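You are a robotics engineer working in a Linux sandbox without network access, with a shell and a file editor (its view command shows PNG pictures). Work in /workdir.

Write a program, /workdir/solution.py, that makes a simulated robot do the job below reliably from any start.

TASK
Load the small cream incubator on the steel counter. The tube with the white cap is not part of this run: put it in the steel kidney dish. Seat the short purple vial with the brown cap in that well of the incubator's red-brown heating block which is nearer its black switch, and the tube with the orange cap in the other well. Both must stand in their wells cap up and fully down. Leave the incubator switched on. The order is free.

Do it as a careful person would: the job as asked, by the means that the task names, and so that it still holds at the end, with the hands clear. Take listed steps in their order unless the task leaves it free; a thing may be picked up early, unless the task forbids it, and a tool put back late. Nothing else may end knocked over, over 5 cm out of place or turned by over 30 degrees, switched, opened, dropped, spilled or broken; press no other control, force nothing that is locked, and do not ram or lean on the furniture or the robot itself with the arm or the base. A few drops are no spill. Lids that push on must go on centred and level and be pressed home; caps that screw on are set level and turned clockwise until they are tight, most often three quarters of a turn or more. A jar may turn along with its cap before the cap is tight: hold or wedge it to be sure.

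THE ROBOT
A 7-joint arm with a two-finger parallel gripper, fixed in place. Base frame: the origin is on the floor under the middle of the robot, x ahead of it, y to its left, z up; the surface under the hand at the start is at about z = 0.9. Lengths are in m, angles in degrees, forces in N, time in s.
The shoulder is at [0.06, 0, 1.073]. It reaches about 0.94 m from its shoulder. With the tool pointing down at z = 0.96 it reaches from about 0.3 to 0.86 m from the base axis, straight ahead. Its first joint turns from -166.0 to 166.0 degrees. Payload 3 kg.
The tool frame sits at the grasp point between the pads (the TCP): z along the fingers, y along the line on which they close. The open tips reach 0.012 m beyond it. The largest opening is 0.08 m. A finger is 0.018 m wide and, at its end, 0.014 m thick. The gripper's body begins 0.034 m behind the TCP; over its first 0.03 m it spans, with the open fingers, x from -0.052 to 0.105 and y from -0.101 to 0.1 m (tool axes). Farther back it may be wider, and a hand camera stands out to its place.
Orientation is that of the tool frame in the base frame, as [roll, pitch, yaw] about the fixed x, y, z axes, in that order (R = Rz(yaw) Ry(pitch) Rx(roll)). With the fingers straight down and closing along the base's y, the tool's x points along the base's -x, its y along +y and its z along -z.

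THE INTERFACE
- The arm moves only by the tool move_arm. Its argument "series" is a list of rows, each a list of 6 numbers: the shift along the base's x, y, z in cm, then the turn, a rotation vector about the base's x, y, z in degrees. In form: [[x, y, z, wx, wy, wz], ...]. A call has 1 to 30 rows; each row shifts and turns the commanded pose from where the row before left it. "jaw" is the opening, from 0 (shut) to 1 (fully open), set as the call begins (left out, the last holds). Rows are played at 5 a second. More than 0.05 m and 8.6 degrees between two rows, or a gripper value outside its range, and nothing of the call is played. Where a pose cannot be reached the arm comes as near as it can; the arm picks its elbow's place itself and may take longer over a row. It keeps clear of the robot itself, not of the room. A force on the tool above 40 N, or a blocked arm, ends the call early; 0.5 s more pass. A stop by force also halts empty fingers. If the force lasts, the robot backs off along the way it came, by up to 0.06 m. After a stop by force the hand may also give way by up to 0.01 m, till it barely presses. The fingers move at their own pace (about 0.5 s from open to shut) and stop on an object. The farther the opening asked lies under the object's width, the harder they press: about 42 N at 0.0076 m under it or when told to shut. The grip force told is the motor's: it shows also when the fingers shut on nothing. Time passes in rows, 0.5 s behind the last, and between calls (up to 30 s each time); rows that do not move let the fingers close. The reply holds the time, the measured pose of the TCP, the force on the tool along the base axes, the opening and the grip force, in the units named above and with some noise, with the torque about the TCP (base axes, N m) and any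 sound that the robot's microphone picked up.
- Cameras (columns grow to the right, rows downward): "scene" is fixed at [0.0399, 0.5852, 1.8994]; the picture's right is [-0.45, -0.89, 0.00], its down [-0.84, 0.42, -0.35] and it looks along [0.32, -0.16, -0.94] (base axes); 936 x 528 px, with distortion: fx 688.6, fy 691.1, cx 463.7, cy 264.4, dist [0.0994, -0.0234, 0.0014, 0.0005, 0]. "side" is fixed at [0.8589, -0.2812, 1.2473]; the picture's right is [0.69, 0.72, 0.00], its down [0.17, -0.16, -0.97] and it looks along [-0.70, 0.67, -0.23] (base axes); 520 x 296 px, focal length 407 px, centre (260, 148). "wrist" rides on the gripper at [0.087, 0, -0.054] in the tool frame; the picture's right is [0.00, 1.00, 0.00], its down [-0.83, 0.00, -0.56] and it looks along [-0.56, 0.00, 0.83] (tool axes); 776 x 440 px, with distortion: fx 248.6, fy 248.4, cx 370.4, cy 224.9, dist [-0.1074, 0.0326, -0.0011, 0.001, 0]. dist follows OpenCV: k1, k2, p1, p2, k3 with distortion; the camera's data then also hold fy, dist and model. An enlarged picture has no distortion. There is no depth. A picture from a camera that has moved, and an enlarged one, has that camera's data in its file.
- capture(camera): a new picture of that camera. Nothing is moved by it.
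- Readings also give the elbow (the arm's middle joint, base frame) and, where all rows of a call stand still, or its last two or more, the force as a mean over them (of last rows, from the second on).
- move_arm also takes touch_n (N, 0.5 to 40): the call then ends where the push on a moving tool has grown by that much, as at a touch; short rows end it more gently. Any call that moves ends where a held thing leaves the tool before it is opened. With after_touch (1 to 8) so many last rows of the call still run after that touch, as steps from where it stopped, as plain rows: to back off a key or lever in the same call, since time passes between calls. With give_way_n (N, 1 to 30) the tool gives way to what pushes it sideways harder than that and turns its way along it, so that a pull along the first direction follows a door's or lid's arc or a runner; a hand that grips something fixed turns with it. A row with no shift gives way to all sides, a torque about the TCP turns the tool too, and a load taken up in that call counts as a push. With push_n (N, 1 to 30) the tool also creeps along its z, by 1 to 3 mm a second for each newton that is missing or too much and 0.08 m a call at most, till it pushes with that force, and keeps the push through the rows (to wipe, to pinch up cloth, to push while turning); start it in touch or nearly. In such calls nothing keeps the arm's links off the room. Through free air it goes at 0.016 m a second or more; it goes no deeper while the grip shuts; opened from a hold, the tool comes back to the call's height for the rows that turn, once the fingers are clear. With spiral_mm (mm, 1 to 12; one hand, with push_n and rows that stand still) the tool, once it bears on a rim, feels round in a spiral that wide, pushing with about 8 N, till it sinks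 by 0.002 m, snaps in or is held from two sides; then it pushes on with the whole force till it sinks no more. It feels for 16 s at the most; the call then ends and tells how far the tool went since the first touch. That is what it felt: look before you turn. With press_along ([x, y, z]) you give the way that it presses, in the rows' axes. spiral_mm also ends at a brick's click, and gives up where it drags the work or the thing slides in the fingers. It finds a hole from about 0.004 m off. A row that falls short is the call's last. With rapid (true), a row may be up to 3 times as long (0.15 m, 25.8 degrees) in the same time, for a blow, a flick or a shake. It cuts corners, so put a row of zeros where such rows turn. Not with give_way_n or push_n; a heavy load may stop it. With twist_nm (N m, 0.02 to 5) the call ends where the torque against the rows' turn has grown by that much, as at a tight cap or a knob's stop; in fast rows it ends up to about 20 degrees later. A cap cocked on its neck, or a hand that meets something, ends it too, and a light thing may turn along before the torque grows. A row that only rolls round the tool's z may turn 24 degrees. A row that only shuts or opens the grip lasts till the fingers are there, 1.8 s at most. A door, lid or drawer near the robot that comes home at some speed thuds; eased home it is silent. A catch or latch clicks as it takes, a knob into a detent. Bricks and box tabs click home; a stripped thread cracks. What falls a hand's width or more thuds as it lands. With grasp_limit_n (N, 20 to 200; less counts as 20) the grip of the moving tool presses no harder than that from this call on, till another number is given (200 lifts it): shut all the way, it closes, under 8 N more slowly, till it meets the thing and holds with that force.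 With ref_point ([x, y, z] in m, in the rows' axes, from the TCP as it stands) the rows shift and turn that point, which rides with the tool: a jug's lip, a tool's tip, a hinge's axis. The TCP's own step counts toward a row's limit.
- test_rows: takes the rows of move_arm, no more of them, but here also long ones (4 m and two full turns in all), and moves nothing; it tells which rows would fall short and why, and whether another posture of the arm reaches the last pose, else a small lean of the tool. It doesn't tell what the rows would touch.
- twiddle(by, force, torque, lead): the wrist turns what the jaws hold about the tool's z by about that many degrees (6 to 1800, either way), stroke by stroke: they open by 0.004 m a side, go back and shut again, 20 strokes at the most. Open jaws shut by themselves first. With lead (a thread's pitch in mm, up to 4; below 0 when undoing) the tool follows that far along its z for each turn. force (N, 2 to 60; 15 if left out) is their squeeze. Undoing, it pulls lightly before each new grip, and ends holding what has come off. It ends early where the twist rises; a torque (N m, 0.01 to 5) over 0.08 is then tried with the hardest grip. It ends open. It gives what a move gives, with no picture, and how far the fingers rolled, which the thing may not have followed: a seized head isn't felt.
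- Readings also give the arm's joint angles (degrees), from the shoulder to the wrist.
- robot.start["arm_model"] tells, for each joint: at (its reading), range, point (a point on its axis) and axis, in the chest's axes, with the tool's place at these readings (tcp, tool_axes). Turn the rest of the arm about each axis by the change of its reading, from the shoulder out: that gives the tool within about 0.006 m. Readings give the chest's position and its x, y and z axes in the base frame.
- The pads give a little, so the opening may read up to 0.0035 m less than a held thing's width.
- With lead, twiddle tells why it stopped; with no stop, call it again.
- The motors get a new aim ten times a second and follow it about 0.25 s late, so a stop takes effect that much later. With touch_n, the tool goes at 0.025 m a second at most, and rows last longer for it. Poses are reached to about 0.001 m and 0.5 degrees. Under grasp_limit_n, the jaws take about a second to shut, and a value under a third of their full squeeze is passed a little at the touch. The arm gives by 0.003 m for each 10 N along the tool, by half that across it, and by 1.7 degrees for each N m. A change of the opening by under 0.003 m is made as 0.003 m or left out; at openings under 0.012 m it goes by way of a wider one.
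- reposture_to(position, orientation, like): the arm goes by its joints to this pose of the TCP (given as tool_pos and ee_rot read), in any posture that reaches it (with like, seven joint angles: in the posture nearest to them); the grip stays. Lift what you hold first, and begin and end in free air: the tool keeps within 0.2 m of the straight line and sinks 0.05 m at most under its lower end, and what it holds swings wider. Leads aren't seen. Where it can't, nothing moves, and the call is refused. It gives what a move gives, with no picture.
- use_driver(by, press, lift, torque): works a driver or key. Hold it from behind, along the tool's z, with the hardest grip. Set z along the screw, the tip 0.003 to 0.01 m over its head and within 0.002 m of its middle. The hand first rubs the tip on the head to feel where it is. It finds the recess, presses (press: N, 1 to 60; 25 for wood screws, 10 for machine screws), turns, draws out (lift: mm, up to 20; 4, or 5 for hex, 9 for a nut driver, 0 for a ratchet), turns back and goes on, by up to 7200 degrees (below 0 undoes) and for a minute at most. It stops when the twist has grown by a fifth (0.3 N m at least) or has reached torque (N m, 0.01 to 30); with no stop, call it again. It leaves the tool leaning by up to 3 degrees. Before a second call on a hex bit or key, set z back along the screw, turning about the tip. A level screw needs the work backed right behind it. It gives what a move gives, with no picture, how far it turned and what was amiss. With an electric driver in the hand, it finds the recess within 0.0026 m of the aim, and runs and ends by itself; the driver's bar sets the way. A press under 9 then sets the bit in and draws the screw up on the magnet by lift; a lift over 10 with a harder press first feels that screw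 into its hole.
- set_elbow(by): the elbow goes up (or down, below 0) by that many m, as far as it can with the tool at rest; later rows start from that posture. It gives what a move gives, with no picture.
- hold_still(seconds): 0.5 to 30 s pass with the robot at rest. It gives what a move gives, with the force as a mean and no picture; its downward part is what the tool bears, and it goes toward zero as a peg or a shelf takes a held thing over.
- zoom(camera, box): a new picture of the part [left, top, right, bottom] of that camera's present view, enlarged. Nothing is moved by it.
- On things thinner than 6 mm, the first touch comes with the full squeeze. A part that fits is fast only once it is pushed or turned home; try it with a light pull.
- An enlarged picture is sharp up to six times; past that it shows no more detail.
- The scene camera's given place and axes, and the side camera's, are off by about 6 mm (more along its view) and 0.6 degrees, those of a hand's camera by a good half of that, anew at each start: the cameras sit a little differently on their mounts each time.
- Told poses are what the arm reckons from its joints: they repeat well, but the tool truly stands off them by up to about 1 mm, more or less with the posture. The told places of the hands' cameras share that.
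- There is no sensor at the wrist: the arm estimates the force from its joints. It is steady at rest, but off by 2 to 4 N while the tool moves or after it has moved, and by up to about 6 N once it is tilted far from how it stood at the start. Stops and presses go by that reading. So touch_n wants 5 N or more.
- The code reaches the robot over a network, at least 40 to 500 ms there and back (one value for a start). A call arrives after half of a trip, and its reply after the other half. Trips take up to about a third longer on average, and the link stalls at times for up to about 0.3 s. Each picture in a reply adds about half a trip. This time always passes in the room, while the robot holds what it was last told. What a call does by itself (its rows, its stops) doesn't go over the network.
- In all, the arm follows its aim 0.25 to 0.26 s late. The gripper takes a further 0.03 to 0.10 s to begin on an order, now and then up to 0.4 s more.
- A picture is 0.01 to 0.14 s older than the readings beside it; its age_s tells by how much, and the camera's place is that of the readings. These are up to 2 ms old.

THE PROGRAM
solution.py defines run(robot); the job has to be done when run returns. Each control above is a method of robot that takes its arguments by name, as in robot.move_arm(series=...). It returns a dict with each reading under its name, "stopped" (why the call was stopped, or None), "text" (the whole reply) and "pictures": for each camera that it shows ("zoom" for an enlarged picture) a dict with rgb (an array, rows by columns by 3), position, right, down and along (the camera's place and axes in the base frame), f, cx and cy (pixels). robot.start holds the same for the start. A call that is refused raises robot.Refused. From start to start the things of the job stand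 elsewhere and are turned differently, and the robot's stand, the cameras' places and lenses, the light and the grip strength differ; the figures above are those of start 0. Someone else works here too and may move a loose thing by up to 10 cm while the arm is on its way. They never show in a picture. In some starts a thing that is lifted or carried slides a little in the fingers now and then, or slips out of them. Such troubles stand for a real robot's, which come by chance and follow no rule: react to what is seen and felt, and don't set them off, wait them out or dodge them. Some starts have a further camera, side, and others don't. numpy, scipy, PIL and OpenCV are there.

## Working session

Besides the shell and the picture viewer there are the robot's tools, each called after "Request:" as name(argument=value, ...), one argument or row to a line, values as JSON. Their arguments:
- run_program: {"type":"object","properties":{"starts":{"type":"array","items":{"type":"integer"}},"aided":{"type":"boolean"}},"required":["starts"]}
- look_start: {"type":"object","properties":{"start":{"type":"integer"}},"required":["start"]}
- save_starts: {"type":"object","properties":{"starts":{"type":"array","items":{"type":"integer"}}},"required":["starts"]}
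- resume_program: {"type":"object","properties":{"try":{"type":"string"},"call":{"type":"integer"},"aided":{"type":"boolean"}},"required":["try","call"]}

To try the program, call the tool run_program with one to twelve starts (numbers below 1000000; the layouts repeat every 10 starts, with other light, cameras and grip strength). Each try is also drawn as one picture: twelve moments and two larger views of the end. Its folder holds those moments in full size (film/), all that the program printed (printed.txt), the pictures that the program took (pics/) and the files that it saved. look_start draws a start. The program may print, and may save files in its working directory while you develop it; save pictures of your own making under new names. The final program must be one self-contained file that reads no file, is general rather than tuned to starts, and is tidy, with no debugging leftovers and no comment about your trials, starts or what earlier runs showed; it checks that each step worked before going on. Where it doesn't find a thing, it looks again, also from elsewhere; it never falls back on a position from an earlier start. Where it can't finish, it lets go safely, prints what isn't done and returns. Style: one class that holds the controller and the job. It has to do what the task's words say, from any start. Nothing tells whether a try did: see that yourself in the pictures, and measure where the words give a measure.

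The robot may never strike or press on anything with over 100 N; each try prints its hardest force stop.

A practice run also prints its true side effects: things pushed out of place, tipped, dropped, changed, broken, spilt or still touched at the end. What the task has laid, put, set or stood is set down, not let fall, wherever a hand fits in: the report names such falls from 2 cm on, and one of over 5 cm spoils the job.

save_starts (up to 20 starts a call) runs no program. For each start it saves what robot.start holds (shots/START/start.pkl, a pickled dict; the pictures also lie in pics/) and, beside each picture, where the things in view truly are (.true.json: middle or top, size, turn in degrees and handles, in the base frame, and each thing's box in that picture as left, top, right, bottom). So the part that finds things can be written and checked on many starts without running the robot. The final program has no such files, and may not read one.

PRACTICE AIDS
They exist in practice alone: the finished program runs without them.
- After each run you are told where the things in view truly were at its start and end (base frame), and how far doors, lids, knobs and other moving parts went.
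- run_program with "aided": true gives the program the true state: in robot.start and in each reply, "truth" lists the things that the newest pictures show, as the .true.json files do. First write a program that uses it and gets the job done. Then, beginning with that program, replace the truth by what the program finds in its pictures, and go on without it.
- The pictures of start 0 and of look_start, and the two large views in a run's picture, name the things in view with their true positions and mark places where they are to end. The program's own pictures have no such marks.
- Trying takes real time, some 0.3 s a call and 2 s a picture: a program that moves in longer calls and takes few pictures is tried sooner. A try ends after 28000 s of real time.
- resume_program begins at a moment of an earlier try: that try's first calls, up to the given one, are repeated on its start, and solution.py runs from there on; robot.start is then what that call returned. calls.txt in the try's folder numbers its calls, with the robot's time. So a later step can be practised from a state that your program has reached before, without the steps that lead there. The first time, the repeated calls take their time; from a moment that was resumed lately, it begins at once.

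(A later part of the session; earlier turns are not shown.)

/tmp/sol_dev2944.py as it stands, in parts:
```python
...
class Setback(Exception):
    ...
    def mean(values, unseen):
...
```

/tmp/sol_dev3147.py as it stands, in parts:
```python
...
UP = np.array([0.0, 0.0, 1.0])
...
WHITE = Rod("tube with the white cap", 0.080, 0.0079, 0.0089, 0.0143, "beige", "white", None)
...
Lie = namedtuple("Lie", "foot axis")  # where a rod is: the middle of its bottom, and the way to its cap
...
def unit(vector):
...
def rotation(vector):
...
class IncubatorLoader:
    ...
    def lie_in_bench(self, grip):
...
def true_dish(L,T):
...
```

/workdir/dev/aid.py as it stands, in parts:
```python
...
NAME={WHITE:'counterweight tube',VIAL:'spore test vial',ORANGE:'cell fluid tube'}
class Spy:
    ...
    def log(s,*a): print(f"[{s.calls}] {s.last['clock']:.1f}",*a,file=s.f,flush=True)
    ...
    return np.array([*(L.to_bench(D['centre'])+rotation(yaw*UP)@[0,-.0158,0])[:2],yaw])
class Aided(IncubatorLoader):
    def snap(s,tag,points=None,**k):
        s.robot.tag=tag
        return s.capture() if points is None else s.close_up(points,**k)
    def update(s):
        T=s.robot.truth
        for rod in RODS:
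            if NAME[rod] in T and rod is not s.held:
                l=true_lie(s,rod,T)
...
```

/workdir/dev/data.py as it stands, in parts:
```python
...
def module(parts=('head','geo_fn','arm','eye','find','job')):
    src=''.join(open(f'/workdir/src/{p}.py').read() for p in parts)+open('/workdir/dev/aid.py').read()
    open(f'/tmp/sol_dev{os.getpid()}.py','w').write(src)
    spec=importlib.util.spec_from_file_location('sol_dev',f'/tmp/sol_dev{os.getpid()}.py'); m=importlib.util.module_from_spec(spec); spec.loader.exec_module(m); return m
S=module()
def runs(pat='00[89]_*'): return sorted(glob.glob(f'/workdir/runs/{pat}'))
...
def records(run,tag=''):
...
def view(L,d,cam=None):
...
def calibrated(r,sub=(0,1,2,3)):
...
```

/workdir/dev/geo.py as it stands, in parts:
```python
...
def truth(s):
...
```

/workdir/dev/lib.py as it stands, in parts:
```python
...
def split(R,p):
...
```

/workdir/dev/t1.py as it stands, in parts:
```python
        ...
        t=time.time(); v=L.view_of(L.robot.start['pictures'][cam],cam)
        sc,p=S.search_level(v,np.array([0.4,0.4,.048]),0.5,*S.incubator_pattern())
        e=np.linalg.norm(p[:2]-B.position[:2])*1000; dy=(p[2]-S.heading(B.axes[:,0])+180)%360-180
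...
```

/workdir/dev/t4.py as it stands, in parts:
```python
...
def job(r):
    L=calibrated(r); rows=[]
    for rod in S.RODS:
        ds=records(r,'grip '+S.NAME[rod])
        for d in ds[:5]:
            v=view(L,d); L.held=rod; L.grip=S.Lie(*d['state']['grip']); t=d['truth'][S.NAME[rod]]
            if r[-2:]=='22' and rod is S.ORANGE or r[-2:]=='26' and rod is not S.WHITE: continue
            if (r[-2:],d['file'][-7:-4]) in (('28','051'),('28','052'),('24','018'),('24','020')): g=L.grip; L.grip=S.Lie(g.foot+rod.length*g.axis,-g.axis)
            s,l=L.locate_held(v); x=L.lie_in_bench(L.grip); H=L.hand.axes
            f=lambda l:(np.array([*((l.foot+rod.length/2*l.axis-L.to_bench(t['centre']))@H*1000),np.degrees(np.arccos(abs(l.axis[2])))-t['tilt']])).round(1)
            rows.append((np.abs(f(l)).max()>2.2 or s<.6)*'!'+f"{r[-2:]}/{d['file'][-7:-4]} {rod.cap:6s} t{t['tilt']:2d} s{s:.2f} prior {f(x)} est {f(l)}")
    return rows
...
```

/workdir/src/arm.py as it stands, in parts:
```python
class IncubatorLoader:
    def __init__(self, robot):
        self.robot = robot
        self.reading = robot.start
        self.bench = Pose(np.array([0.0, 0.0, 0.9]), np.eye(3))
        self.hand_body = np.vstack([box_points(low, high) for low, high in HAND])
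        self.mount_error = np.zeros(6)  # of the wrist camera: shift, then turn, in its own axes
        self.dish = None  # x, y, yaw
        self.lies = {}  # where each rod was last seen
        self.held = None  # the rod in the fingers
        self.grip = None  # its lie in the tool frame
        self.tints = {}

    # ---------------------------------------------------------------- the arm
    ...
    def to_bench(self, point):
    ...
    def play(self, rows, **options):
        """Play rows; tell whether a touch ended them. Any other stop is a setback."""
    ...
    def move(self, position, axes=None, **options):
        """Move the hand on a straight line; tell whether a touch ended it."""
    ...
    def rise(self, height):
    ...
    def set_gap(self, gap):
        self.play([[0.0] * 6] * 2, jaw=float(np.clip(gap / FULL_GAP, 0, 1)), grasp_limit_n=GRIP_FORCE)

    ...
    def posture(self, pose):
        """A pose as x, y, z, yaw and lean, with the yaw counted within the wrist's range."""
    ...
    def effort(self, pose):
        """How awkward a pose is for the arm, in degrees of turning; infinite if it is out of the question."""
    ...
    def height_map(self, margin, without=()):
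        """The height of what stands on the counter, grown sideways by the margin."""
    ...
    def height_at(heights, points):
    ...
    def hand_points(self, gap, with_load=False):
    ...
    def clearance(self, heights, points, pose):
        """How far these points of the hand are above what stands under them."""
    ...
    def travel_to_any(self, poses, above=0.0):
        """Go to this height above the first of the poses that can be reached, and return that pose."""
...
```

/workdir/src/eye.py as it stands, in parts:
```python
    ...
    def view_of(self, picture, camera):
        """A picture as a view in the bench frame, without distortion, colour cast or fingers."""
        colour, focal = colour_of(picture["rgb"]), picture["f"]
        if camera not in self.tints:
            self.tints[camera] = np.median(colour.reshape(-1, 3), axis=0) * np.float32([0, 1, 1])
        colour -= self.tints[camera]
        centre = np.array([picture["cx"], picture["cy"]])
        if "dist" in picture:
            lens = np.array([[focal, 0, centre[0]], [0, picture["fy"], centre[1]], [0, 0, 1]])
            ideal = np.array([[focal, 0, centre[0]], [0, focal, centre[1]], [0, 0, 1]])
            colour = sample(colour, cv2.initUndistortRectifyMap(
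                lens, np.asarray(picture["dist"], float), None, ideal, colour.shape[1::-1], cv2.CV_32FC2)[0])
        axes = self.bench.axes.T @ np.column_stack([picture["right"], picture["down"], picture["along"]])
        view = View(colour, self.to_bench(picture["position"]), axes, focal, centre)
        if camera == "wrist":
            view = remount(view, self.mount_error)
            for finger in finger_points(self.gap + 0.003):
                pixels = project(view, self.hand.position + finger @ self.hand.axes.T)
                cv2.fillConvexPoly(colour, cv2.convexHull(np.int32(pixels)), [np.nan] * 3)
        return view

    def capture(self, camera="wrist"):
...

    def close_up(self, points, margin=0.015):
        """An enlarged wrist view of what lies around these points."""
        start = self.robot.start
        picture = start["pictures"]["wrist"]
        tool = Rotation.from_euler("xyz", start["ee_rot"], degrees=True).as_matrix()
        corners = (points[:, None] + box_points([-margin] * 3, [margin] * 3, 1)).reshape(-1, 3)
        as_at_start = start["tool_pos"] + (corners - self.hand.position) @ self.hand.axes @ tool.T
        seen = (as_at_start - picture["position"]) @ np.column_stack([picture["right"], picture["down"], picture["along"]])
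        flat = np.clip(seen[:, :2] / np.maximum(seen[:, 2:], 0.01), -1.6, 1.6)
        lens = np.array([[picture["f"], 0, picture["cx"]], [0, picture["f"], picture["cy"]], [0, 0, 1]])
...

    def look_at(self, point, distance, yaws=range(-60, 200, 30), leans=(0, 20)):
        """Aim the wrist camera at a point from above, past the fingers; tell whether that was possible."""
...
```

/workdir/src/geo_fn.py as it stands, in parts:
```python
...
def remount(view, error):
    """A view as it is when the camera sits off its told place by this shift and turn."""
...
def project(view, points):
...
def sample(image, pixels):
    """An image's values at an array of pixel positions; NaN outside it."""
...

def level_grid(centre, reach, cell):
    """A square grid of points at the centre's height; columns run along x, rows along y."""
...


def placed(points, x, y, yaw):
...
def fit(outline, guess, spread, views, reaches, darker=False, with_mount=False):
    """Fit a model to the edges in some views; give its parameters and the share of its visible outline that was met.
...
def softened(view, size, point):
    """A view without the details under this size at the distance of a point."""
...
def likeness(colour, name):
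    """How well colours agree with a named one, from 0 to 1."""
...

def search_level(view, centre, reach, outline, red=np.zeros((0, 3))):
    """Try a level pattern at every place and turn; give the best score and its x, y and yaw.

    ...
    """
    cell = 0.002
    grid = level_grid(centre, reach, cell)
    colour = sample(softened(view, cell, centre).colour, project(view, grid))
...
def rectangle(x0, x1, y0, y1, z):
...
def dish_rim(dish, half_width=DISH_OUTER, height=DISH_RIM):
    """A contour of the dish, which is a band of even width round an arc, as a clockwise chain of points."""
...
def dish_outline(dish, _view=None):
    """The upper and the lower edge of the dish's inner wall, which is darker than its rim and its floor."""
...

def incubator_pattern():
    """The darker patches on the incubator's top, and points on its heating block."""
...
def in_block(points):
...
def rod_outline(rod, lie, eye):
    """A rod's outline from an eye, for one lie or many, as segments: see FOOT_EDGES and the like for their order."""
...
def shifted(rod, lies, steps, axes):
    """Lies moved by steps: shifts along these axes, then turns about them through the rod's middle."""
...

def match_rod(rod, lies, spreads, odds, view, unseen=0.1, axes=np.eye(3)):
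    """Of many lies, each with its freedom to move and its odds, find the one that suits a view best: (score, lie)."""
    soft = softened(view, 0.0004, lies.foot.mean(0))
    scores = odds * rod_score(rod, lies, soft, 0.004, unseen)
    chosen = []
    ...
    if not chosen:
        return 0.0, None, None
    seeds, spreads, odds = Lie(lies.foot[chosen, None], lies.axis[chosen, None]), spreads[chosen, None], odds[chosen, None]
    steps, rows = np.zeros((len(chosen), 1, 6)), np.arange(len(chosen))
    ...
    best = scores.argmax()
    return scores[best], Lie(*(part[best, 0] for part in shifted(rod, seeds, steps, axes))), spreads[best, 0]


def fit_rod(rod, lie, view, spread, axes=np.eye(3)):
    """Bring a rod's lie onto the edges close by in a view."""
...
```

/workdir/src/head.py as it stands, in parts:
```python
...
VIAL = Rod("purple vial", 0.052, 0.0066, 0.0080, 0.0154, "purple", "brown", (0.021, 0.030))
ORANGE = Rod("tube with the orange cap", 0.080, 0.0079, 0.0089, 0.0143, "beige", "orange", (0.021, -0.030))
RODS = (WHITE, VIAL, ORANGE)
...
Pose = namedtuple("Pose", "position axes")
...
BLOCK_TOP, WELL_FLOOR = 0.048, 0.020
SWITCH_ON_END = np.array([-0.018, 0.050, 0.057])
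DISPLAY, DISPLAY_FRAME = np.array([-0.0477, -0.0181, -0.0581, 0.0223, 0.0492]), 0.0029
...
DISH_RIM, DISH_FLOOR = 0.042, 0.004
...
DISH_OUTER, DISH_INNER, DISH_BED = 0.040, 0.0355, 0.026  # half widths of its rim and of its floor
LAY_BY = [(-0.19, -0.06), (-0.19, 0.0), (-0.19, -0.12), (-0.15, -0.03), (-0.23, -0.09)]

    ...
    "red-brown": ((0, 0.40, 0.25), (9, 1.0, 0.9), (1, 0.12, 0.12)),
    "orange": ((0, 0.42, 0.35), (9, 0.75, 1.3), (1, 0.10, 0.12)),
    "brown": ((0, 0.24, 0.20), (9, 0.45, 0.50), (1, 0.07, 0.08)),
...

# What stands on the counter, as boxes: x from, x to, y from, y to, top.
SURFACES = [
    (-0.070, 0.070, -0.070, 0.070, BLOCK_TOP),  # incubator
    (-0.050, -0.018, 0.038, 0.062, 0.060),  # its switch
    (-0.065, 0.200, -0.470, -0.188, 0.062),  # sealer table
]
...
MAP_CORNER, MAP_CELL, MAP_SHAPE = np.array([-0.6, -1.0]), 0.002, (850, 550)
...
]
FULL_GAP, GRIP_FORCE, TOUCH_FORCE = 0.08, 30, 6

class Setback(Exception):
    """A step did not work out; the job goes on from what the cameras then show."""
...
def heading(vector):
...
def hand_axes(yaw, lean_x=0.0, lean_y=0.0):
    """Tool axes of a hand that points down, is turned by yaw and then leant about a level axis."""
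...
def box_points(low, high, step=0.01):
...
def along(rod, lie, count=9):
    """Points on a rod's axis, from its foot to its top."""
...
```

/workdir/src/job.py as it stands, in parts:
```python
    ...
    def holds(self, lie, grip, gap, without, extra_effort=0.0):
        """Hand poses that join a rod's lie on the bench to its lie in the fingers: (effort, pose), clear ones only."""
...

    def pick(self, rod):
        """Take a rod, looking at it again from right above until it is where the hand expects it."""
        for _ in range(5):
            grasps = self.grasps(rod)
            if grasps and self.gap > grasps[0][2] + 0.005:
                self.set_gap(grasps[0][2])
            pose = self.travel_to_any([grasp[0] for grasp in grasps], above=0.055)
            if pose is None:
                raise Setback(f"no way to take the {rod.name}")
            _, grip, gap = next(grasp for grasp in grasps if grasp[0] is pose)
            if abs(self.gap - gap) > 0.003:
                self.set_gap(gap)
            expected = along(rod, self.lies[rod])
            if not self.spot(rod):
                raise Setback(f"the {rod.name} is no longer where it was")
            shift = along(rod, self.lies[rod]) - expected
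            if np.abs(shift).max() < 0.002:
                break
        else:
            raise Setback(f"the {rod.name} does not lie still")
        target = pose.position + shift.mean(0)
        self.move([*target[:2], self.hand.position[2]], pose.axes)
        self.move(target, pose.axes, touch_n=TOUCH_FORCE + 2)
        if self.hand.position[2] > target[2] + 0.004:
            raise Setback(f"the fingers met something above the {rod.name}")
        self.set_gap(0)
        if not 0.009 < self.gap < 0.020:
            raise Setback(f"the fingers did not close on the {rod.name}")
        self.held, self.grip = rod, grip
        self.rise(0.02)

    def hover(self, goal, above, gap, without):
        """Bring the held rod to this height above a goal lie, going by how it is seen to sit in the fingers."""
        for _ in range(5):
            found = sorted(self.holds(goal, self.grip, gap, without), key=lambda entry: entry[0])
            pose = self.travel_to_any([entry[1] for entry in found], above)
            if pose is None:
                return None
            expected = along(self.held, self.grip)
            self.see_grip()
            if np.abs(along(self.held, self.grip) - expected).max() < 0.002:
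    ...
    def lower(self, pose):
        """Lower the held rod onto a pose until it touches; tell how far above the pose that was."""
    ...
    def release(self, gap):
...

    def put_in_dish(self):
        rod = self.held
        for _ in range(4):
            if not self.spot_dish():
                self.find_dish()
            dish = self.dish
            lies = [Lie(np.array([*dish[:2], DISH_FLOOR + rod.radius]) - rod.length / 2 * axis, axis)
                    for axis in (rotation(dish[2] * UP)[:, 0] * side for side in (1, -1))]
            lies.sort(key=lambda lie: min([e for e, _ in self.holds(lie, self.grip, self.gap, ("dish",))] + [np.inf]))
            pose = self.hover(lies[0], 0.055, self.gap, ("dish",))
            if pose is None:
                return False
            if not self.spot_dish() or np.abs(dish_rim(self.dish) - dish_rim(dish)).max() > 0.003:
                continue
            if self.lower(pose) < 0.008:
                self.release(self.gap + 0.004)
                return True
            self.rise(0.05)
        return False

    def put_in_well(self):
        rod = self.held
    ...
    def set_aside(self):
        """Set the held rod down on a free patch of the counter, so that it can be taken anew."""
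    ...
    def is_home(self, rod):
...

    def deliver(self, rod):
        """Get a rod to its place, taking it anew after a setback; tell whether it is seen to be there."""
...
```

```bash
cd /workdir && sed -i "s/rows.append((np.abs(f(l)).max()>2.2 or s<.6)/rows.append(int(np.abs(f(l)).max()>2.2 or s<.6)/" dev/t4.py; sed -i 's/"orange": ((0, 0.42, 0.35)/"orange": ((0, 0.42, 0.30)/' src/head.py; export OMP_NUM_THREADS=1 OPENBLAS_NUM_THREADS=1; python dev/t4.py
```

```text
!t9/016 white  t90 s0.55 prior [ 0.1 -0.5 -0.2 -0.2] est [-2.3  0.1  1.5 -2.5]
!20/016 white  t90 s0.56 prior [-0.2  0.2 -0.1 -0.2] est [ 0.5 -0.2 -0.4 -0.4]
!20/018 white  t91 s0.50 prior [-0.2  0.3 -0.4 -1.3] est [-6.6  0.8  6.5 -7.5]
!21/016 white  t90 s0.57 prior [ 0.5 -0.1  0.1 -0.4] est [-0.3 -0.2  0.9 -0.2]
!21/018 white  t90 s0.54 prior [ 0.9 -0.2 -0.1 -0.1] est [ 0.6 -0.1  1.  -0. ]
!21/035 orange t 0 s0.68 prior [-0.1  0.3  0.   0.1] est [-0.6  0.3  2.4  0.2]
!22/016 white  t90 s0.56 prior [ 0.1  0.3  1.1 -0.3] est [-0.3  0.2  0.7 -0.3]
!22/018 white  t90 s0.57 prior [ 1.3  0.1  0.4 -0. ] est [ 0.8 -0.3  1.  -0.3]
!22/028 brown  t 1 s0.76 prior [-1.  -0.4  0.1 -0.6] est [-1.5  0.1  2.4  1.2]
!23/016 white  t90 s0.51 prior [ 0.8 -0.2 -0.4 -0.4] est [ 2.  -0.1  0.6 -0.1]
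!23/037 brown  t 0 s0.75 prior [ 0.  -0.4  0.   0.1] est [ 0.9 -0.4  2.3  0.6]
!23/038 brown  t 0 s0.66 prior [ 0.6 -0.3 -0.1  0.1] est [ 0.9 -0.5  2.6  1. ]
!24/018 white  t90 s0.55 prior [ 0.2 -0.8 -0.  -0.4] est [-0.9 -1.1 -0.7 -0.5]
!25/017 white  t90 s0.55 prior [ 0.1 -0.4  0.1  0. ] est [ 1.6  0.2 -0.5 -0.2]
!25/019 white  t90 s0.56 prior [-0.1  0.2  1.3 -0.2] est [ 0.9  0.7  0.3 -0.9]
!25/036 orange t10 s0.58 prior [ 4.7 -1.  -8.2 -9.6] est [ 0.1  0.6  0.3 -1.2]
!26/016 white  t90 s0.54 prior [ 0.2  0.4  0.2 -0.1] est [ 0.3  0.6  0.4 -0.2]
!26/018 white  t90 s0.55 prior [-0.5  0.1  0.4  0. ] est [-0.6  0.2  1.  -0.6]
!27/016 white  t90 s0.56 prior [ 0.3 -0.  -0.1  0. ] est [ 0.6  0.4 -0.2 -0. ]
!27/018 white  t90 s0.57 prior [ 0.7  0.4 -0.2 -0.1] est [ 0.7  0.7  0.  -0.4]
!28/016 white  t90 s0.57 prior [ 0.2 -0.9  0.4 -0.1] est [ 0.7 -0.8 -0.3 -0.5]
!28/018 white  t90 s0.54 prior [ 0.  -0.5  0.8 -0.1] est [-0.  -0.2  0.3 -0.9]
!28/047 orange t16 s0.63 prior [  0.7  -0.6  -0.1 -15.7] est [-0.3 -0.1  0.1 -3.3]
!28/051 orange t90 s0.60 prior [-0.1  0.4  0.9  0. ] est [ 0.4  0.6  0.7 -1.1]
!28/052 orange t90 s0.53 prior [-0.2 -0.3 -0.1 -0.2] est [ 0.6 -0.1  0.8 -1.3]
```

```bash
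cd /workdir && python - <<'E'
p='src/geo_fn.py'; s=open(p).read()
s=s.replace('''def incubator_pattern''','''def dish_score(dish, view):
    """How much darker the dish's wall is than its rim and floor where they are in view, from -1 to 1."""
    outline = dish_outline(dish)
    leftward = 0.002 * unit(np.cross(UP, outline[:, 1] - outline[:, 0]))
    soft = softened(view, 0.0007, outline[0, 0])
    left, right = (sample(soft.colour, project(soft, outline.mean(1) + side * leftward))[:, 0] for side in (1, -1))
    return np.nansum(np.tanh((left - right) / 0.2)) / max(np.sum(~np.isnan(left - right)), 0.25 * len(outline))


def incubator_pattern''')
s=s.replace('''def search_level(view, centre, reach, outline, red=np.zeros((0, 3))):''','''def search_level(view, centre, reach, outline, red=np.zeros((0, 3))):''').replace("    cell = 0.002\n","    cell = max(0.002, reach / 200)\n")
open(p,'w').write(s)
E
cat > dev/t2.py <<'E'
from data import *
rng=np.random.default_rng(0)
def f(D,v):
    q,met=S.fit(S.dish_outline,D,[.003,.003,2],[v],[.005,.004,.003,.002],darker=True); return S.dish_score(q,v),q
for r in runs():
    L=calibrated(r); out=[]
    for tag,i in (('surveyz',1),('findz counterweight tube',-1),('dish',0),('dish',1)):
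        try: d=records(r,tag)[i]
        except IndexError: continue
        v=view(L,d); D=S.true_dish(L,d['truth'])
        if tag=='dish':
            L.held=S.WHITE; l=L.lie_in_bench(S.Lie(*d['state']['grip'])); cv2.fillConvexPoly(v.colour,cv2.convexHull(np.int32(S.project(v,S.rod_outline(S.WHITE._replace(radius=.01,cap_radius=.011),l,v.origin).reshape(-1,3)))),[np.nan]*3)
        ws=[]
        for k in range(30):
            a=rng.uniform(0,6.3); m=rng.uniform(.015,.1); s,q=f(D+[m*np.cos(a),m*np.sin(a),rng.normal()*8],v)
            cross=abs(np.linalg.norm(q[:2]-D[:2]-S.rotation(D[2]*S.UP)[:2,1]*.1195)-.1195)
            if cross>.005: ws.append(s)
        out.append(f'{f(D+[.001,-.001,.5],v)[0]:.2f} ({max(ws):.2f})')
    print(r[-2:],*out)
E
export OMP_NUM_THREADS=1 OPENBLAS_NUM_THREADS=1; sed -i 's/np.array(\[0.4,0.4,.048\]),0.5/np.array([0.2,0,.048]),0.85/; /if cam==.scene.:/,+1d' dev/t1.py;  python dev/t1.py > /tmp/o1 & python dev/t2.py; wait; cat /tmp/o1
```

```text
t9 0.67 (0.29) 0.80 (0.16) 0.00 (0.00) 0.80 (0.19)
20 0.77 (0.21) 0.90 (0.18) 0.00 (0.00) 0.77 (0.37)
21 0.67 (0.11) 0.84 (0.15) 0.00 (0.00) 0.85 (0.20)
22 0.68 (0.13) 0.78 (0.22) 0.00 (0.00) 0.70 (0.27)
23 0.80 (0.26) 0.00 (0.02) 0.00 (0.00)
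24 0.59 (0.12) 0.93 (0.35) 0.00 (0.10) 0.74 (0.17)
25 0.76 (0.18) 0.78 (0.19) 0.00 (0.00) 0.71 (0.14)
26 0.58 (0.16) 0.83 (0.12) 0.00 (0.00) 0.74 (0.21)
27 0.55 (0.14) 0.80 (0.25) 0.00 (0.00) 0.77 (0.32)
28 0.46 (0.19) 0.81 (0.20) 0.00 (0.00) 0.84 (0.18)
0 scene 1.70 e   9 y  -1 | wrist 1.02 e  24 y  -1 1.8s
2 scene 1.74 e   8 y   0 | wrist 1.85 e   8 y   0 1.7s
4 scene 1.66 e   5 y   0 | wrist 1.70 e   2 y   0 1.8s
6 scene 1.86 e   4 y   0 | wrist 1.65 e  10 y   0 1.9s
8 scene 1.81 e   8 y   0 | wrist 1.71 e   8 y   0 2.0s
10 scene 1.74 e   1 y  -1 | wrist 1.88 e   4 y  -1 2.0s
12 scene 1.62 e  15 y   0 | wrist 1.09 e  17 y  -4 2.0s
14 scene 1.62 e   5 y   0 | wrist 1.66 e   8 y  -4 2.1s
16 scene 1.73 e   6 y   0 | wrist 1.15 e  10 y   0 2.0s
18 scene 1.67 e   2 y   0 | wrist 1.62 e  10 y  -4 2.1s
```

```bash
cd /workdir && cat > src/find.py <<'E'
    # ---------------------------------------------------------------- finding things

    def find_bench(self):
        """Find the incubator and set the bench frame on it; draw the hand back and look about if it is hidden."""
        unknown, height = self.bench, max(self.hand.position[2], 0.35)
        for yaw in (None, 0, 45, -45, 90, -90):
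            if yaw is not None:
                self.bench = unknown
                self.rise(height - self.hand.position[2])
                self.move(placed(np.array([0.33, 0, height]), 0, 0, yaw), hand_axes(yaw))
            for camera in ("scene", "wrist"):
                self.bench = unknown
                score, place = search_level(self.capture(camera), np.array([0.2, 0, BLOCK_TOP]), 0.85, *incubator_pattern())
                if score > 1.1:
                    self.shift_bench(*place[:2], 0, place[2])
                    if self.measure_bench():
                        return True
        return False

    def shift_bench(self, x, y, z, yaw):
        position, axes = self.bench
        self.bench = Pose(position + axes @ [x, y, z], axes @ rotation(yaw * UP))

    def measure_bench(self):
        """Look at the incubator from several sides, to fix its place and the wrist camera's mounting."""
        middle = BLOCK_TOP * UP
        self.look_at(middle + [-0.02, -0.03, 0], 0.27)
        score, place = search_level(self.close_up(middle[None], 0.1), middle, 0.15, *incubator_pattern())
        if score < 1.1:
            return False
        self.shift_bench(*place[:2], 0, place[2])
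        views = []
        for yaw, leans, distance in ((0, (0, 20), 0.22), (100, (0, 20), 0.17), (180, (20, 30), 0.2), (50, (35,), 0.2)):
            if len(views) < 3 and self.look_at(middle, distance, yaws=(yaw, yaw + 15), leans=leans):
                views.append(self.close_up(rectangle(*SURFACES[0]), 0.005))
        if len(views) < 2:
            return False
        found, met = fit(display_outline, np.zeros(10), [0.01, 0.01, 0.005, 2] + [0.0035] * 3 + [0.3] * 3, views,
                         (0.012, 0.012, 0.008, 0.006, 0.004, 0.003, 0.002, 0.001, 0.001), darker=True, with_mount=True)
        if met < 0.45:
            return False
        view = remount(views[0], found[4:])
        cream = placed(box_points((-0.064, -0.06, BLOCK_TOP), (-0.052, 0.06, BLOCK_TOP), 0.002), *found[[0, 1, 3]])
        self.tints["wrist"] += np.nanmedian(sample(view.colour, project(view, cream)), axis=0) - np.float32(CREAM)
        self.shift_bench(*found[:4])
        self.mount_error = found[4:]
        return True

    def fit_dish(self, view, guess):
        """Take the dish's place from a view, if the dish is there."""
        dish, _ = fit(dish_outline, guess, [0.004, 0.004, 3], [view], (0.006, 0.004, 0.003, 0.002, 0.002), darker=True)
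        if dish_score(dish, view) < 0.5:
            return False
        self.dish = dish
        return True

    def find_dish(self):
        """Look for the dish until it has been measured from right above."""
        places = ([] if self.dish is None else [self.dish[:2]]) + LOOKOUTS
        for place in places:
            for _ in range(3):
                centre = np.array([*place, DISH_RIM])
                if not self.look_at(centre, 0.3, slant=(0, 22)):
                    break
                view = self.close_up(centre[None], 0.15)
                score, guess = search_level(view, centre, 0.3, dish_outline(np.zeros(3))[:DISH_RIM_EDGES])
                if score < 0.5:
                    break
                if np.linalg.norm(guess[:2] - place) < 0.07 and self.fit_dish(view, guess):
                    return True
                place = guess[:2]
        return False

    def support_map(self):
        """The height of the surface that would bear a rod whose axis lay over each place."""
        heights = np.zeros(MAP_SHAPE, np.float32)
        outlines = [(rectangle(x0 - 0.002, x1 + 0.002, y0 - 0.002, y1 + 0.002, 0), top) for x0, x1, y0, y1, top in SURFACES]
        outlines += [(rectangle(x - 0.002, x + 0.002, y - 0.002, y + 0.002, 0), WELL_FLOOR) for x, y in (VIAL.well, ORANGE.well)]
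        if self.dish is not None:
            outlines += [(dish_rim(self.dish, width), top) for width, top in (
                (DISH_OUTER - 0.004, DISH_RIM), (DISH_INNER - 0.007, DISH_RIM / 2), (DISH_BED - 0.003, DISH_FLOOR))]
        for points, top in outlines:
            cv2.fillPoly(heights, [np.int32(np.round((points[:, :2] - MAP_CORNER) / MAP_CELL))], top)
        return heights

    def resting_lies(self, rod, centre, reach):
        """The ways in which a rod can stand, lie or lean within this reach of a point."""
        heights = self.support_map()
        everywhere = level_grid(centre * [1, 1, 0], reach, 0.004).reshape(-1, 3)
        steps = cv2.morphologyEx(heights, cv2.MORPH_GRADIENT, np.ones((round(rod.length / MAP_CELL),) * 2))
        by_a_step = everywhere[self.height_at(steps, everywhere) > 0]
        floor = everywhere + self.height_at(heights, everywhere)[:, None] * UP
        feet, axes = [floor, floor + rod.length * UP], [np.tile(sign * UP, (len(floor), 1)) for sign in (1, -1)]
        stations = np.linspace(-0.5, 0.5, 9) * rod.length
        for pitch in range(-60, 61, 12):
            places = by_a_step if pitch else everywhere
            for yaw in range(0, 360, 12):
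                axis = rotation(yaw * UP) @ rotation([0, -pitch, 0])[:, 0]
                needed = self.height_at(heights, places + stations[:, None, None] * axis) - stations[:, None] * axis[2]
                stable = np.abs(needed[:4].max(0) - needed[5:].max(0)) < 0.08 * rod.length
                lift = needed.max(0)[stable] + rod.radius * np.linalg.norm(axis[:2]) + 0.0005
                feet.append(places[stable] + lift[:, None] * UP - rod.length / 2 * axis)
                axes.append(np.tile(axis, (stable.sum(), 1)))
        return Lie(np.float32(np.vstack(feet)), np.float32(np.vstack(axes)))

    def locate(self, rod, view, centre, reach):
        """The resting lie of a rod near a point that suits a view best: (score, lie)."""
        lies = self.resting_lies(rod, centre, reach)
        in_well = in_block(lies.foot + rod.length / 4 * lies.axis)
        low_part = lies.foot + rod.length / 6 * lies.axis
        pixels = project(view, low_part + rod.radius * unit(view.origin - low_part))
        kept = in_well | (likeness(sample(softened(view, 0.001, centre).colour, pixels), rod.body) > 0.3)
        lies, in_well = Lie(lies.foot[kept], lies.axis[kept]), in_well[kept]
        upright = lies.axis[:, 2] > 0.99
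        usual = upright | (np.abs(lies.axis[:, 2]) < 0.1)
        spreads = np.where(usual[:, None], [0.003, 0.003, 0.0002, 0.3, 0.3, 6], [0.003, 0.003, 0.002, 6, 6, 6])
        spreads[in_well & upright] = 0.002, 0.002, 0.0002, 3, 3, 1
        return match_rod(rod, lies, spreads, np.where(usual, 1, 0.8), view, 0.1)

    def glance(self, centre, reach):
        """Note the rods that the wrist camera shows within this reach of a point, and return them."""
        view = self.close_up(centre[None], reach)
        found = [(*self.locate(rod, view, centre, reach), rod) for rod in RODS if rod is not self.held]
        seen = []
        for score, lie, rod in sorted(found, key=lambda entry: -entry[0]):
            if score > SEEN and not any(overlap(rod, lie, other, self.lies[other]) for other in seen):
                seen.append(rod)
                self.lies[rod] = lie
        return seen

    def find(self, rod):
        """Look for a rod where it last was, then from another side, then all over the counter."""
        last = [along(rod, self.lies[rod]).mean(0)[:2]] if rod in self.lies else []
        for count, place in enumerate(2 * last + LOOKOUTS + LOOKOUTS):
            centre = np.array([*place, 0.015])
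            centre += self.height_at(self.support_map(), centre) * UP
            yaws = YAWS if count == 0 else self.posture(self.hand)[3] + np.array([-90, -60, 60, 90])
            distance, reach = (0.22, 0.1) if count < 2 * len(last) else (0.3, 0.15)
            if self.look_at(centre, distance, yaws, slant=(27, 45)) and rod in self.glance(centre, reach):
                return True
        return False

    def spot(self, rod):
        """Measure a rod's lie from where the hand is; tell whether it is still about where it was."""
        points = along(rod, self.lies[rod])
        score, lie = self.locate(rod, self.close_up(points, 0.02), points.mean(0), 0.02)
        if score > SEEN:
            self.lies[rod] = lie
        return score > SEEN

    def spot_dish(self):
        """Measure the dish past the held rod; tell whether it is still about where it was."""
        view = self.capture()
        stout = self.held._replace(radius=0.010, cap_radius=0.011)
        blank_out(view, rod_outline(stout, self.lie_in_bench(self.grip), view.origin).reshape(-1, 3))
        return self.fit_dish(view, self.dish)

    def see_grip(self):
        """Measure how the held rod sits in the fingers, in which it may have slid."""
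        rod, expected, (position, axes) = self.held, self.lie_in_bench(self.grip), self.hand
        view = self.close_up(along(rod, expected), 0.02)
        out_of_shade = view._replace(colour=view.colour + np.float32([1, 0, 0]))
        shifts = np.arange(-8, 9) * 0.003
        steps = np.array([(x, 0, z, 0, turn, 0) for x in shifts for z in shifts for turn in range(-48, 49, 6)])
        lies = shifted(rod, expected, steps, axes)
        between_pads = np.linalg.norm(np.cross(position + 0.003 * axes[:, 2] - lies.foot, lies.axis), axis=1) < 0.016
        odds = between_pads * np.where(steps.any(axis=1), 0.87, 1)
        spreads = np.tile([0.002, 0.0005, 0.002, 0.5, 2, 0.5], (len(steps), 1))
        score, lie = match_rod(rod, lies, spreads, odds, out_of_shade, 0.3, axes)
        if score > 0.4:
            self.grip = Lie((lie.foot - position) @ axes, lie.axis @ axes)
        else:
            self.play([STILL])

    def display_lit(self):
        """Tell whether the incubator's display shows dark characters."""
        x0, x1, y0, y1, z = DISPLAY + np.array([1, -1, 1, -1, 0]) * (DISPLAY_FRAME + 0.002)
        if not self.look_at(np.array([x0 + x1, y0 + y1, 2 * z]) / 2, 0.18, slant=(0, 25)):
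            return False
        view = softened(self.close_up(rectangle(*DISPLAY), 0.01), 0.0002, z * UP)
        face = np.stack(np.meshgrid(np.arange(x0, x1, 0.0004), np.arange(y0, y1, 0.0004), [z]), -1)[:, :, 0]
        brightness = np.nan_to_num(sample(view.colour, project(view, face))[..., 0], nan=9)
        return np.mean(cv2.morphologyEx(brightness, cv2.MORPH_BLACKHAT, np.ones((9, 9))) > 0.25) > 0.02

E
python - <<'E'
p='/workdir/src/geo_fn.py'; s=open(p).read()
s=s.replace('''    soft = softened(view, 0.0004, lies.foot.mean(0))
    scores = odds''','''    if not len(odds):
        return 0.0, None
    soft = softened(view, 0.0004, lies.foot.mean(0))
    scores = odds''')
s=s.replace("        return 0.0, None, None\n","        return 0.0, None\n")
s=s.replace("view, unseen=0.1, axes=np.eye(3))","view, unseen, axes=np.eye(3))")
s=s.replace("    return scores[best], Lie(*(part[best, 0] for part in shifted(rod, seeds, steps, axes))), spreads[best, 0]\n","    lie = Lie(*(part[best, 0] for part in shifted(rod, seeds, steps, axes)))\n    return scores[best], fit_rod(rod, lie, view, spreads[best, 0], axes)\n")
s=s.replace("def fit_rod(rod, lie, view, spread, axes=np.eye(3)):","def fit_rod(rod, lie, view, spread, axes):")
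s=s.replace('''def level_grid(''','''def blank_out(view, points):
    """Mark the part of a view that these points span as unknown."""
    cv2.fillConvexPoly(view.colour, cv2.convexHull(np.int32(project(view, points))), [np.nan] * 3)


def level_grid(''')
s+='''

def overlap(rod, lie, other, other_lie):
    return np.linalg.norm(along(rod, lie, 17)[:, None] - along(other, other_lie, 17), axis=-1).min() < 0.009

'''
open(p,'w').write(s)
p='/workdir/src/eye.py'; s=open(p).read()
s=s.replace('''                pixels = project(view, self.hand.position + finger @ self.hand.axes.T)
                cv2.fillConvexPoly(colour, cv2.convexHull(np.int32(pixels)), [np.nan] * 3)
''','''                blank_out(view, self.hand.position + finger @ self.hand.axes.T)
''')
s=s.replace('''        corners = (points[:, None] + box_points([-margin] * 3, [margin] * 3, 1)).reshape(-1, 3)
''','''        extent = np.array([margin, margin, min(margin, 0.03)])
        corners = (points[:, None] + box_points(-extent, extent, 1)).reshape(-1, 3)
''').replace("def close_up(self, points, margin=0.015)","def close_up(self, points, margin)")
a=s.index("    def look_at")
s=s[:a]+'''    def look_at(self, point, distance, yaws=YAWS, leans=(0, 15, 30), slant=(0, 90)):
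        """Aim the wrist camera at a point, past the fingers and at a slant within these bounds; tell whether it could."""
        sight = unit([-0.35, 0, 1])
        tip_home = unit(np.cross(UP, self.shoulder - point))[:2]
        turns = [hand_axes(yaw, *(lean * tip_home)) for yaw in yaws for lean in leans]
        poses = [Pose(point - axes @ (WRIST_CAMERA + distance * sight), axes) for axes in turns
                 if slant[0] <= np.degrees(np.arccos(-axes[2] @ sight)) <= slant[1]]
        heights, points = self.height_map(0.016), self.hand_points(self.gap, with_load=True)
        poses = [p for p in poses if self.effort(p) < np.inf and self.clearance(heights, points, p) > -0.03]
        return self.travel_to_any(sorted(poses, key=self.effort)) is not None

'''
open(p,'w').write(s)
p='/workdir/src/head.py'; s=open(p).read()
s=s.replace("LAY_BY = [","DISH_RIM_EDGES = 70  # how many segments of its outline run round the top\nLOOKOUTS = [(-0.22, -0.30), (-0.19, -0.03), (-0.01, -0.12), (-0.20, -0.45), (0.04, 0.03), (0.0, -0.30)]\nLAY_BY = [")
s=s.replace('''}

# What stands''','''}
CREAM = (5.0, 0.022, 0.062)  # the incubator's case, which sets the white balance
SEEN = 0.52  # the score from which a rod counts as found

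# What stands''')
s=s.replace("FULL_GAP, GRIP","WRIST_CAMERA = np.array([0.087, 0.0, -0.054])\nYAWS = range(-60, 200, 30)\nSTILL = [0.0] * 6\nFULL_GAP, GRIP")
open(p,'w').write(s)
p='/workdir/src/arm.py'; s=open(p).read()
s=s.replace("[[0.0] * 6]","[STILL]")
open(p,'w').write(s)

p='/workdir/src/job.py'; s=open(p).read()
a=s.index("    def pick(self"); b=s.index("    def hover(")
s=s[:a]+'''    def pick(self, rod):
        """Take a rod, looking at it again from right above until it is where the hand expects it.

        Tells whether the hand could get at it.
        """
        for tolerance in (0.002, 0.002, 0.003, 0.004, 0.006):
            grasps = self.grasps(rod)
            if grasps and self.gap > grasps[0][2] + 0.005:
                self.set_gap(grasps[0][2])
            pose = self.travel_to_any([grasp[0] for grasp in grasps], above=0.055)
            if pose is None:
                return False
            _, grip, gap = next(grasp for grasp in grasps if grasp[0] is pose)
            if abs(self.gap - gap) > 0.003:
                self.set_gap(gap)
            expected = along(rod, self.lies[rod])
            if not self.spot(rod):
                raise Setback(f"the {rod.name} is no longer where it was")
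            shift = along(rod, self.lies[rod]) - expected
            if np.abs(shift).max() < tolerance:
                break
        else:
            raise Setback(f"the {rod.name} does not lie still")
        target = pose.position + shift.mean(0)
        self.move([*target[:2], self.hand.position[2]], pose.axes)
        self.touches += 1
        self.move(target, pose.axes, touch_n=TOUCH_FORCE + 2)
        if self.hand.position[2] > target[2] + 0.004:
            raise Setback(f"the fingers met something above the {rod.name}")
        self.set_gap(0)
        if not 0.009 < self.gap < 0.020:
            self.set_gap(gap)
            raise Setback(f"the fingers did not close on the {rod.name}")
        self.held, self.grip = rod, grip
        self.rise(0.02)
        return True

    def strokes(self, rod):
        """Ways to push a rod toward open ground with the shut fingers, best first: (first pose, shift)."""
        lie = self.lies[rod]
        points = along(rod, lie, 5)
        to_go = np.array([*LAY_BY[0], 0]) - points[2] * [1, 1, 0]
        with_rod, without_rod = self.height_map(0.003), self.height_map(0.003, (rod,))
        hand = self.hand_points(0)
        turns = [hand_axes(yaw, *lean) for yaw in (-90, 0, 90, 180) for lean in ((0, 0), (0, -20), (20, 0), (-20, 0))]
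        found = []
        for offset in range(0, 360, 30):
            way = rotation((heading(lie.axis) + offset) * UP)[:, 0]
            length = 0.0
            while length < 0.08 and np.all(self.height_at(without_rod, points + (length + 0.02) * way) <= points[:, 2]):
                length += 0.01
            gain = np.linalg.norm(to_go) - np.linalg.norm(to_go - length * way)
            if length < 0.03 or gain < -0.01:
                continue
            for station, contact in enumerate(points):
                for axes in turns if contact[2] < 0.02 else ():
                    height = 0.005 - (hand @ axes[2]).min()
                    starts = (Pose(contact * [1, 1, 0] - back * way + height * UP, axes) for back in (0.022, 0.028, 0.035))
                    start = next((pose for pose in starts if self.clearance(with_rod, hand, pose) > 0.002), None)
                    if start is None or self.effort(start) == np.inf:
                        continue
                    shift = (length + 0.005) * way
                    if all(self.clearance(without_rod, hand, Pose(start.position + share * shift, axes)) > 0.002
                           for share in (0.25, 0.5, 0.75, 1)):
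                        off_centre = abs(np.cross(contact - points[2], way)[2])
                        found.append((self.effort(start) + 800 * off_centre - 2000 * gain, start, shift))
        return [entry[1:] for entry in sorted(found, key=lambda entry: entry[0])]

    def push_out(self, rod):
        """Push a rod some way out of a corner in which it cannot be gripped; tell whether there was a way to."""
        strokes = self.strokes(rod)
        if strokes:
            self.set_gap(0)
        pose = self.travel_to_any([stroke[0] for stroke in strokes], above=0.06)
        if pose is None:
            return False
        shift = next(stroke[1] for stroke in strokes if stroke[0] is pose)
        self.touches += 1
        if not self.move(pose.position, pose.axes, touch_n=TOUCH_FORCE):
            self.move(pose.position + shift, pose.axes, touch_n=TOUCH_FORCE)
            foot, axis = self.lies[rod]
            self.lies[rod] = Lie(foot + self.hand.position - pose.position, axis)
        self.rise(0.06)
        return True

'''+s[b:]
a=s.index("    def put_in_dish"); b=s.index("    def put_in_well")
s=s[:a]+'''    def put_in_dish(self):
        rod = self.held
        for _ in range(5):
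            dish = self.dish
            lies = [Lie(np.array([*dish[:2], DISH_FLOOR + rod.radius]) - rod.length / 2 * axis, axis)
                    for axis in (rotation(dish[2] * UP)[:, 0] * side for side in (1, -1))]
            lies.sort(key=lambda lie: min([e for e, _ in self.holds(lie, self.grip, self.gap, ("dish",))] + [np.inf]))
            pose = self.hover(lies[0], 0.055, self.gap, ("dish",)) or self.hover(lies[1], 0.055, self.gap, ("dish",))
            if pose is None:
                return False
            if not self.spot_dish():
                if not self.find_dish():
                    return False
            elif abs((self.dish - dish)[:2] @ rotation(dish[2] * UP)[:2, 1]) < 0.002:
                if self.lower(pose) < 0.008:
                    self.release(self.gap + 0.004)
                    return True
                self.rise(0.05)
        return False

'''+s[b:]
a=s.index("    def deliver")
s=s[:a]+'''    def is_blocked(self, rod):
        """Tell whether another rod is in or on this one's well."""
        return rod.well is not None and any(np.abs(along(other, lie)[:, :2] - rod.well).max(axis=1).min() < 0.013
                                            for other, lie in self.lies.items() if other is not rod)

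    def deliver(self, rod):
        """Get a rod to its place, taking it anew after a setback; tell whether it is seen to be there."""
        for _ in range(14):
            try:
                if self.held is None:
                    if not self.find(rod):
                        return False
                    if rod.well is None and not self.is_home(rod) and self.dish_is_stale and not self.find_dish():
                        return False
                    if self.is_home(rod) or self.is_blocked(rod):
                        return self.is_home(rod)
                    if not self.pick(rod):
                        if not self.push_out(rod):
                            return False
                        continue
                self.see_grip()
                if not (self.put_in_well() if rod.well else self.put_in_dish()):
                    self.set_aside()
            except Setback as setback:
                print(f"Setback: {setback}.")
                self.recover()
        self.let_go()
        return False

    def recover(self):
        try:
            self.rise(0.02 if self.held else max(0.0, min(0.06, 0.2 - self.hand.position[2])))
        except Setback as setback:
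            print(f"Setback: {setback}.")

    def let_go(self):
        """Put down what is still in the fingers: on a free patch if possible, else right where the hand is."""
        try:
            if self.held:
                self.set_aside()
        except Setback:
            if self.held:
                self.move(self.hand.position * [1, 1, 0], touch_n=TOUCH_FORCE)
                self.release(self.gap + 0.006)

    def switch_on(self):
        """Press the rocker's I end until the display shows a reading."""
        for force in (12, 16, 22, 28):
            try:
                if self.display_lit():
                    return True
                self.set_gap(0)
                pose = self.travel_to_any([Pose(SWITCH_ON_END + 0.012 * UP, hand_axes(yaw)) for yaw in (90, 75, 105)], 0.018)
                if pose:
                    self.touches += 1
                    self.move(pose.position + 0.014 * UP, pose.axes)
                    self.move(pose.position - 0.012 * UP, pose.axes, touch_n=force)
                    self.rise(0.03)
            except Setback as setback:
                print(f"Setback: {setback}.")
                self.recover()
        return self.display_lit()

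    def do_job(self):
        """Go through the steps until a whole round finds nothing more that it can do."""
        if not self.find_bench():
            print("The incubator was not found.")
            return
        self.find_dish()
        for rod in (VIAL, ORANGE):
            if rod not in self.lies:
                self.find(rod)
        for _ in range(4):
            touches = self.touches
            self.done["the white-capped tube is in the dish"] = self.deliver(WHITE)
            self.done["the incubator is on"] = self.switch_on()
            self.done["the vial is in its well"] = self.deliver(VIAL)
            self.done["the orange-capped tube is in its well"] = self.deliver(ORANGE)
            if self.touches == touches:
                break
        self.look_at(np.array([-0.1, -0.1, 0.0]), 0.36)

    def run(self):
        self.do_job()
        print(self.done)


def run(robot):
    IncubatorLoader(robot).run()
'''
s=s.replace("and self.dish_is_stale and not self.find_dish()","and (self.dish is None or self.touches) and not self.find_dish()")
open(p,'w').write(s)
p='/workdir/src/arm.py'; s=open(p).read()
s=s.replace("        self.tints = {}\n","        self.tints = {}  # each camera's colour cast\n        self.touches = 0  # how often the hand has set about moving something\n        self.done = {}\n")
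open(p,'w').write(s)

p='/workdir/dev/aid.py'; s=open(p).read()
a=s.index("class Aided")
s=s[:a]+'''def fmt(l):
    if l is None: return 'None'
    return f"foot {np.round(l.foot*1000).astype(int).tolist()} az {heading(l.axis):.0f} tilt {np.degrees(np.arccos(np.clip(l.axis[2],-1,1))):.0f}"
_match,_search,_dscore,_fit=match_rod,search_level,dish_score,fit
class Logged(IncubatorLoader):
    pass
def wrap(name):
    def f(s,*a,**k):
        old=s.robot.tag; s.robot.tag=(name+' '+(NAME[a[0]] if a and isinstance(a[0],Rod) else NAME[s.held] if name=='see_grip' else '')).strip(); s.robot.log('>',s.robot.tag)
        try: r=getattr(IncubatorLoader,name)(s,*a,**k); s.robot.log('<',name,r if not isinstance(r,Pose) else 'pose'); return r
        finally: s.robot.tag=old
    setattr(Logged,name,f)
for _n in 'find_bench measure_bench find_dish find spot spot_dish see_grip display_lit pick push_out set_aside put_in_well put_in_dish deliver'.split(): wrap(_n)
def instrument(spy,L):
    global match_rod,search_level,dish_score,fit
    def match_rod(rod,*a,**k):
        t=time.time(); s,l=_match(rod,*a,**k); e=''
        if l is not None and NAME[rod] in spy.fresh: e=f"err {np.round((l.foot+rod.length/2*l.axis-L.to_bench(spy.truth[NAME[rod]]['centre']))*1000,1)} t{spy.truth[NAME[rod]]['tilt']}"
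        spy.log(f'     match {rod.cap} {s:.2f}',fmt(l),e,f'{time.time()-t:.1f}s'); return s,l
    def search_level(*a,**k):
        s,p=_search(*a,**k); spy.log(f'     search {s:.2f}',np.round(p,3)); return s,p
    def dish_score(d,v):
        s=_dscore(d,v); spy.log(f'     dish {s:.2f}',np.round(d,4),np.round(true_dish(L,spy.truth),4) if 'kidney dish' in spy.truth else ''); return s
    def fit(*a,**k):
        p,m=_fit(*a,**k)
        if k.get('with_mount'): spy.log(f'     calib {m:.2f}',np.round(p,4))
        return p,m
def run(robot):
    spy=Spy(robot); L=Logged(spy); spy.loader=L; instrument(spy,L)
    spy.state=lambda:dict(held=L.held and L.held.name,grip=L.grip and tuple(L.grip),lies={r.name:tuple(l) for r,l in L.lies.items()},dish=L.dish,bench=tuple(L.bench),mount=L.mount_error,tints={k:v.copy() for k,v in L.tints.items()})
    if 'stage' in globals(): stage(L)
    else: L.run()
'''
open(p,'w').write(s)
E
cat > build.sh <<'E'
#!/bin/bash
# usage: build.sh [extra files]   (none: the final program)
cd /workdir; cat src/head.py src/geo_fn.py src/arm.py src/eye.py src/find.py src/job.py "$@" > solution.py; python -m py_compile solution.py && wc -l solution.py
E
chmod +x build.sh; ./build.sh dev/aid.py; python - <<'E'
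import sys; sys.path.insert(0,'/workdir/dev')
from data import *
print(len(S.dish_outline(np.zeros(3))))
for r in runs():
    L=calibrated(r); out=[]
    for d in records(r,'display'):
        v=view(L,d); L.look_at=lambda *a,**k:True; L.close_up=lambda *a:v
        out.append((bool(L.display_lit()),d['truth']['incubator switch']['now']))
    print(r[-2:],out)
E
```

```text
1211 solution.py
140
t9 [(False, -12.0), (True, 12.0)]
20 [(False, -12.0), (True, 12.0)]
21 [(False, -12.0), (True, 12.0)]
22 [(False, -12.0), (True, 12.0)]
23 [(False, -12.0), (True, 12.0)]
24 [(False, -12.0), (True, 12.0)]
25 [(False, -12.0), (True, 12.0)]
26 [(False, -12.0), (True, 12.0)]
27 [(False, -12.0), (True, 12.0)]
28 [(False, -12.0), (True, 12.0)]
```

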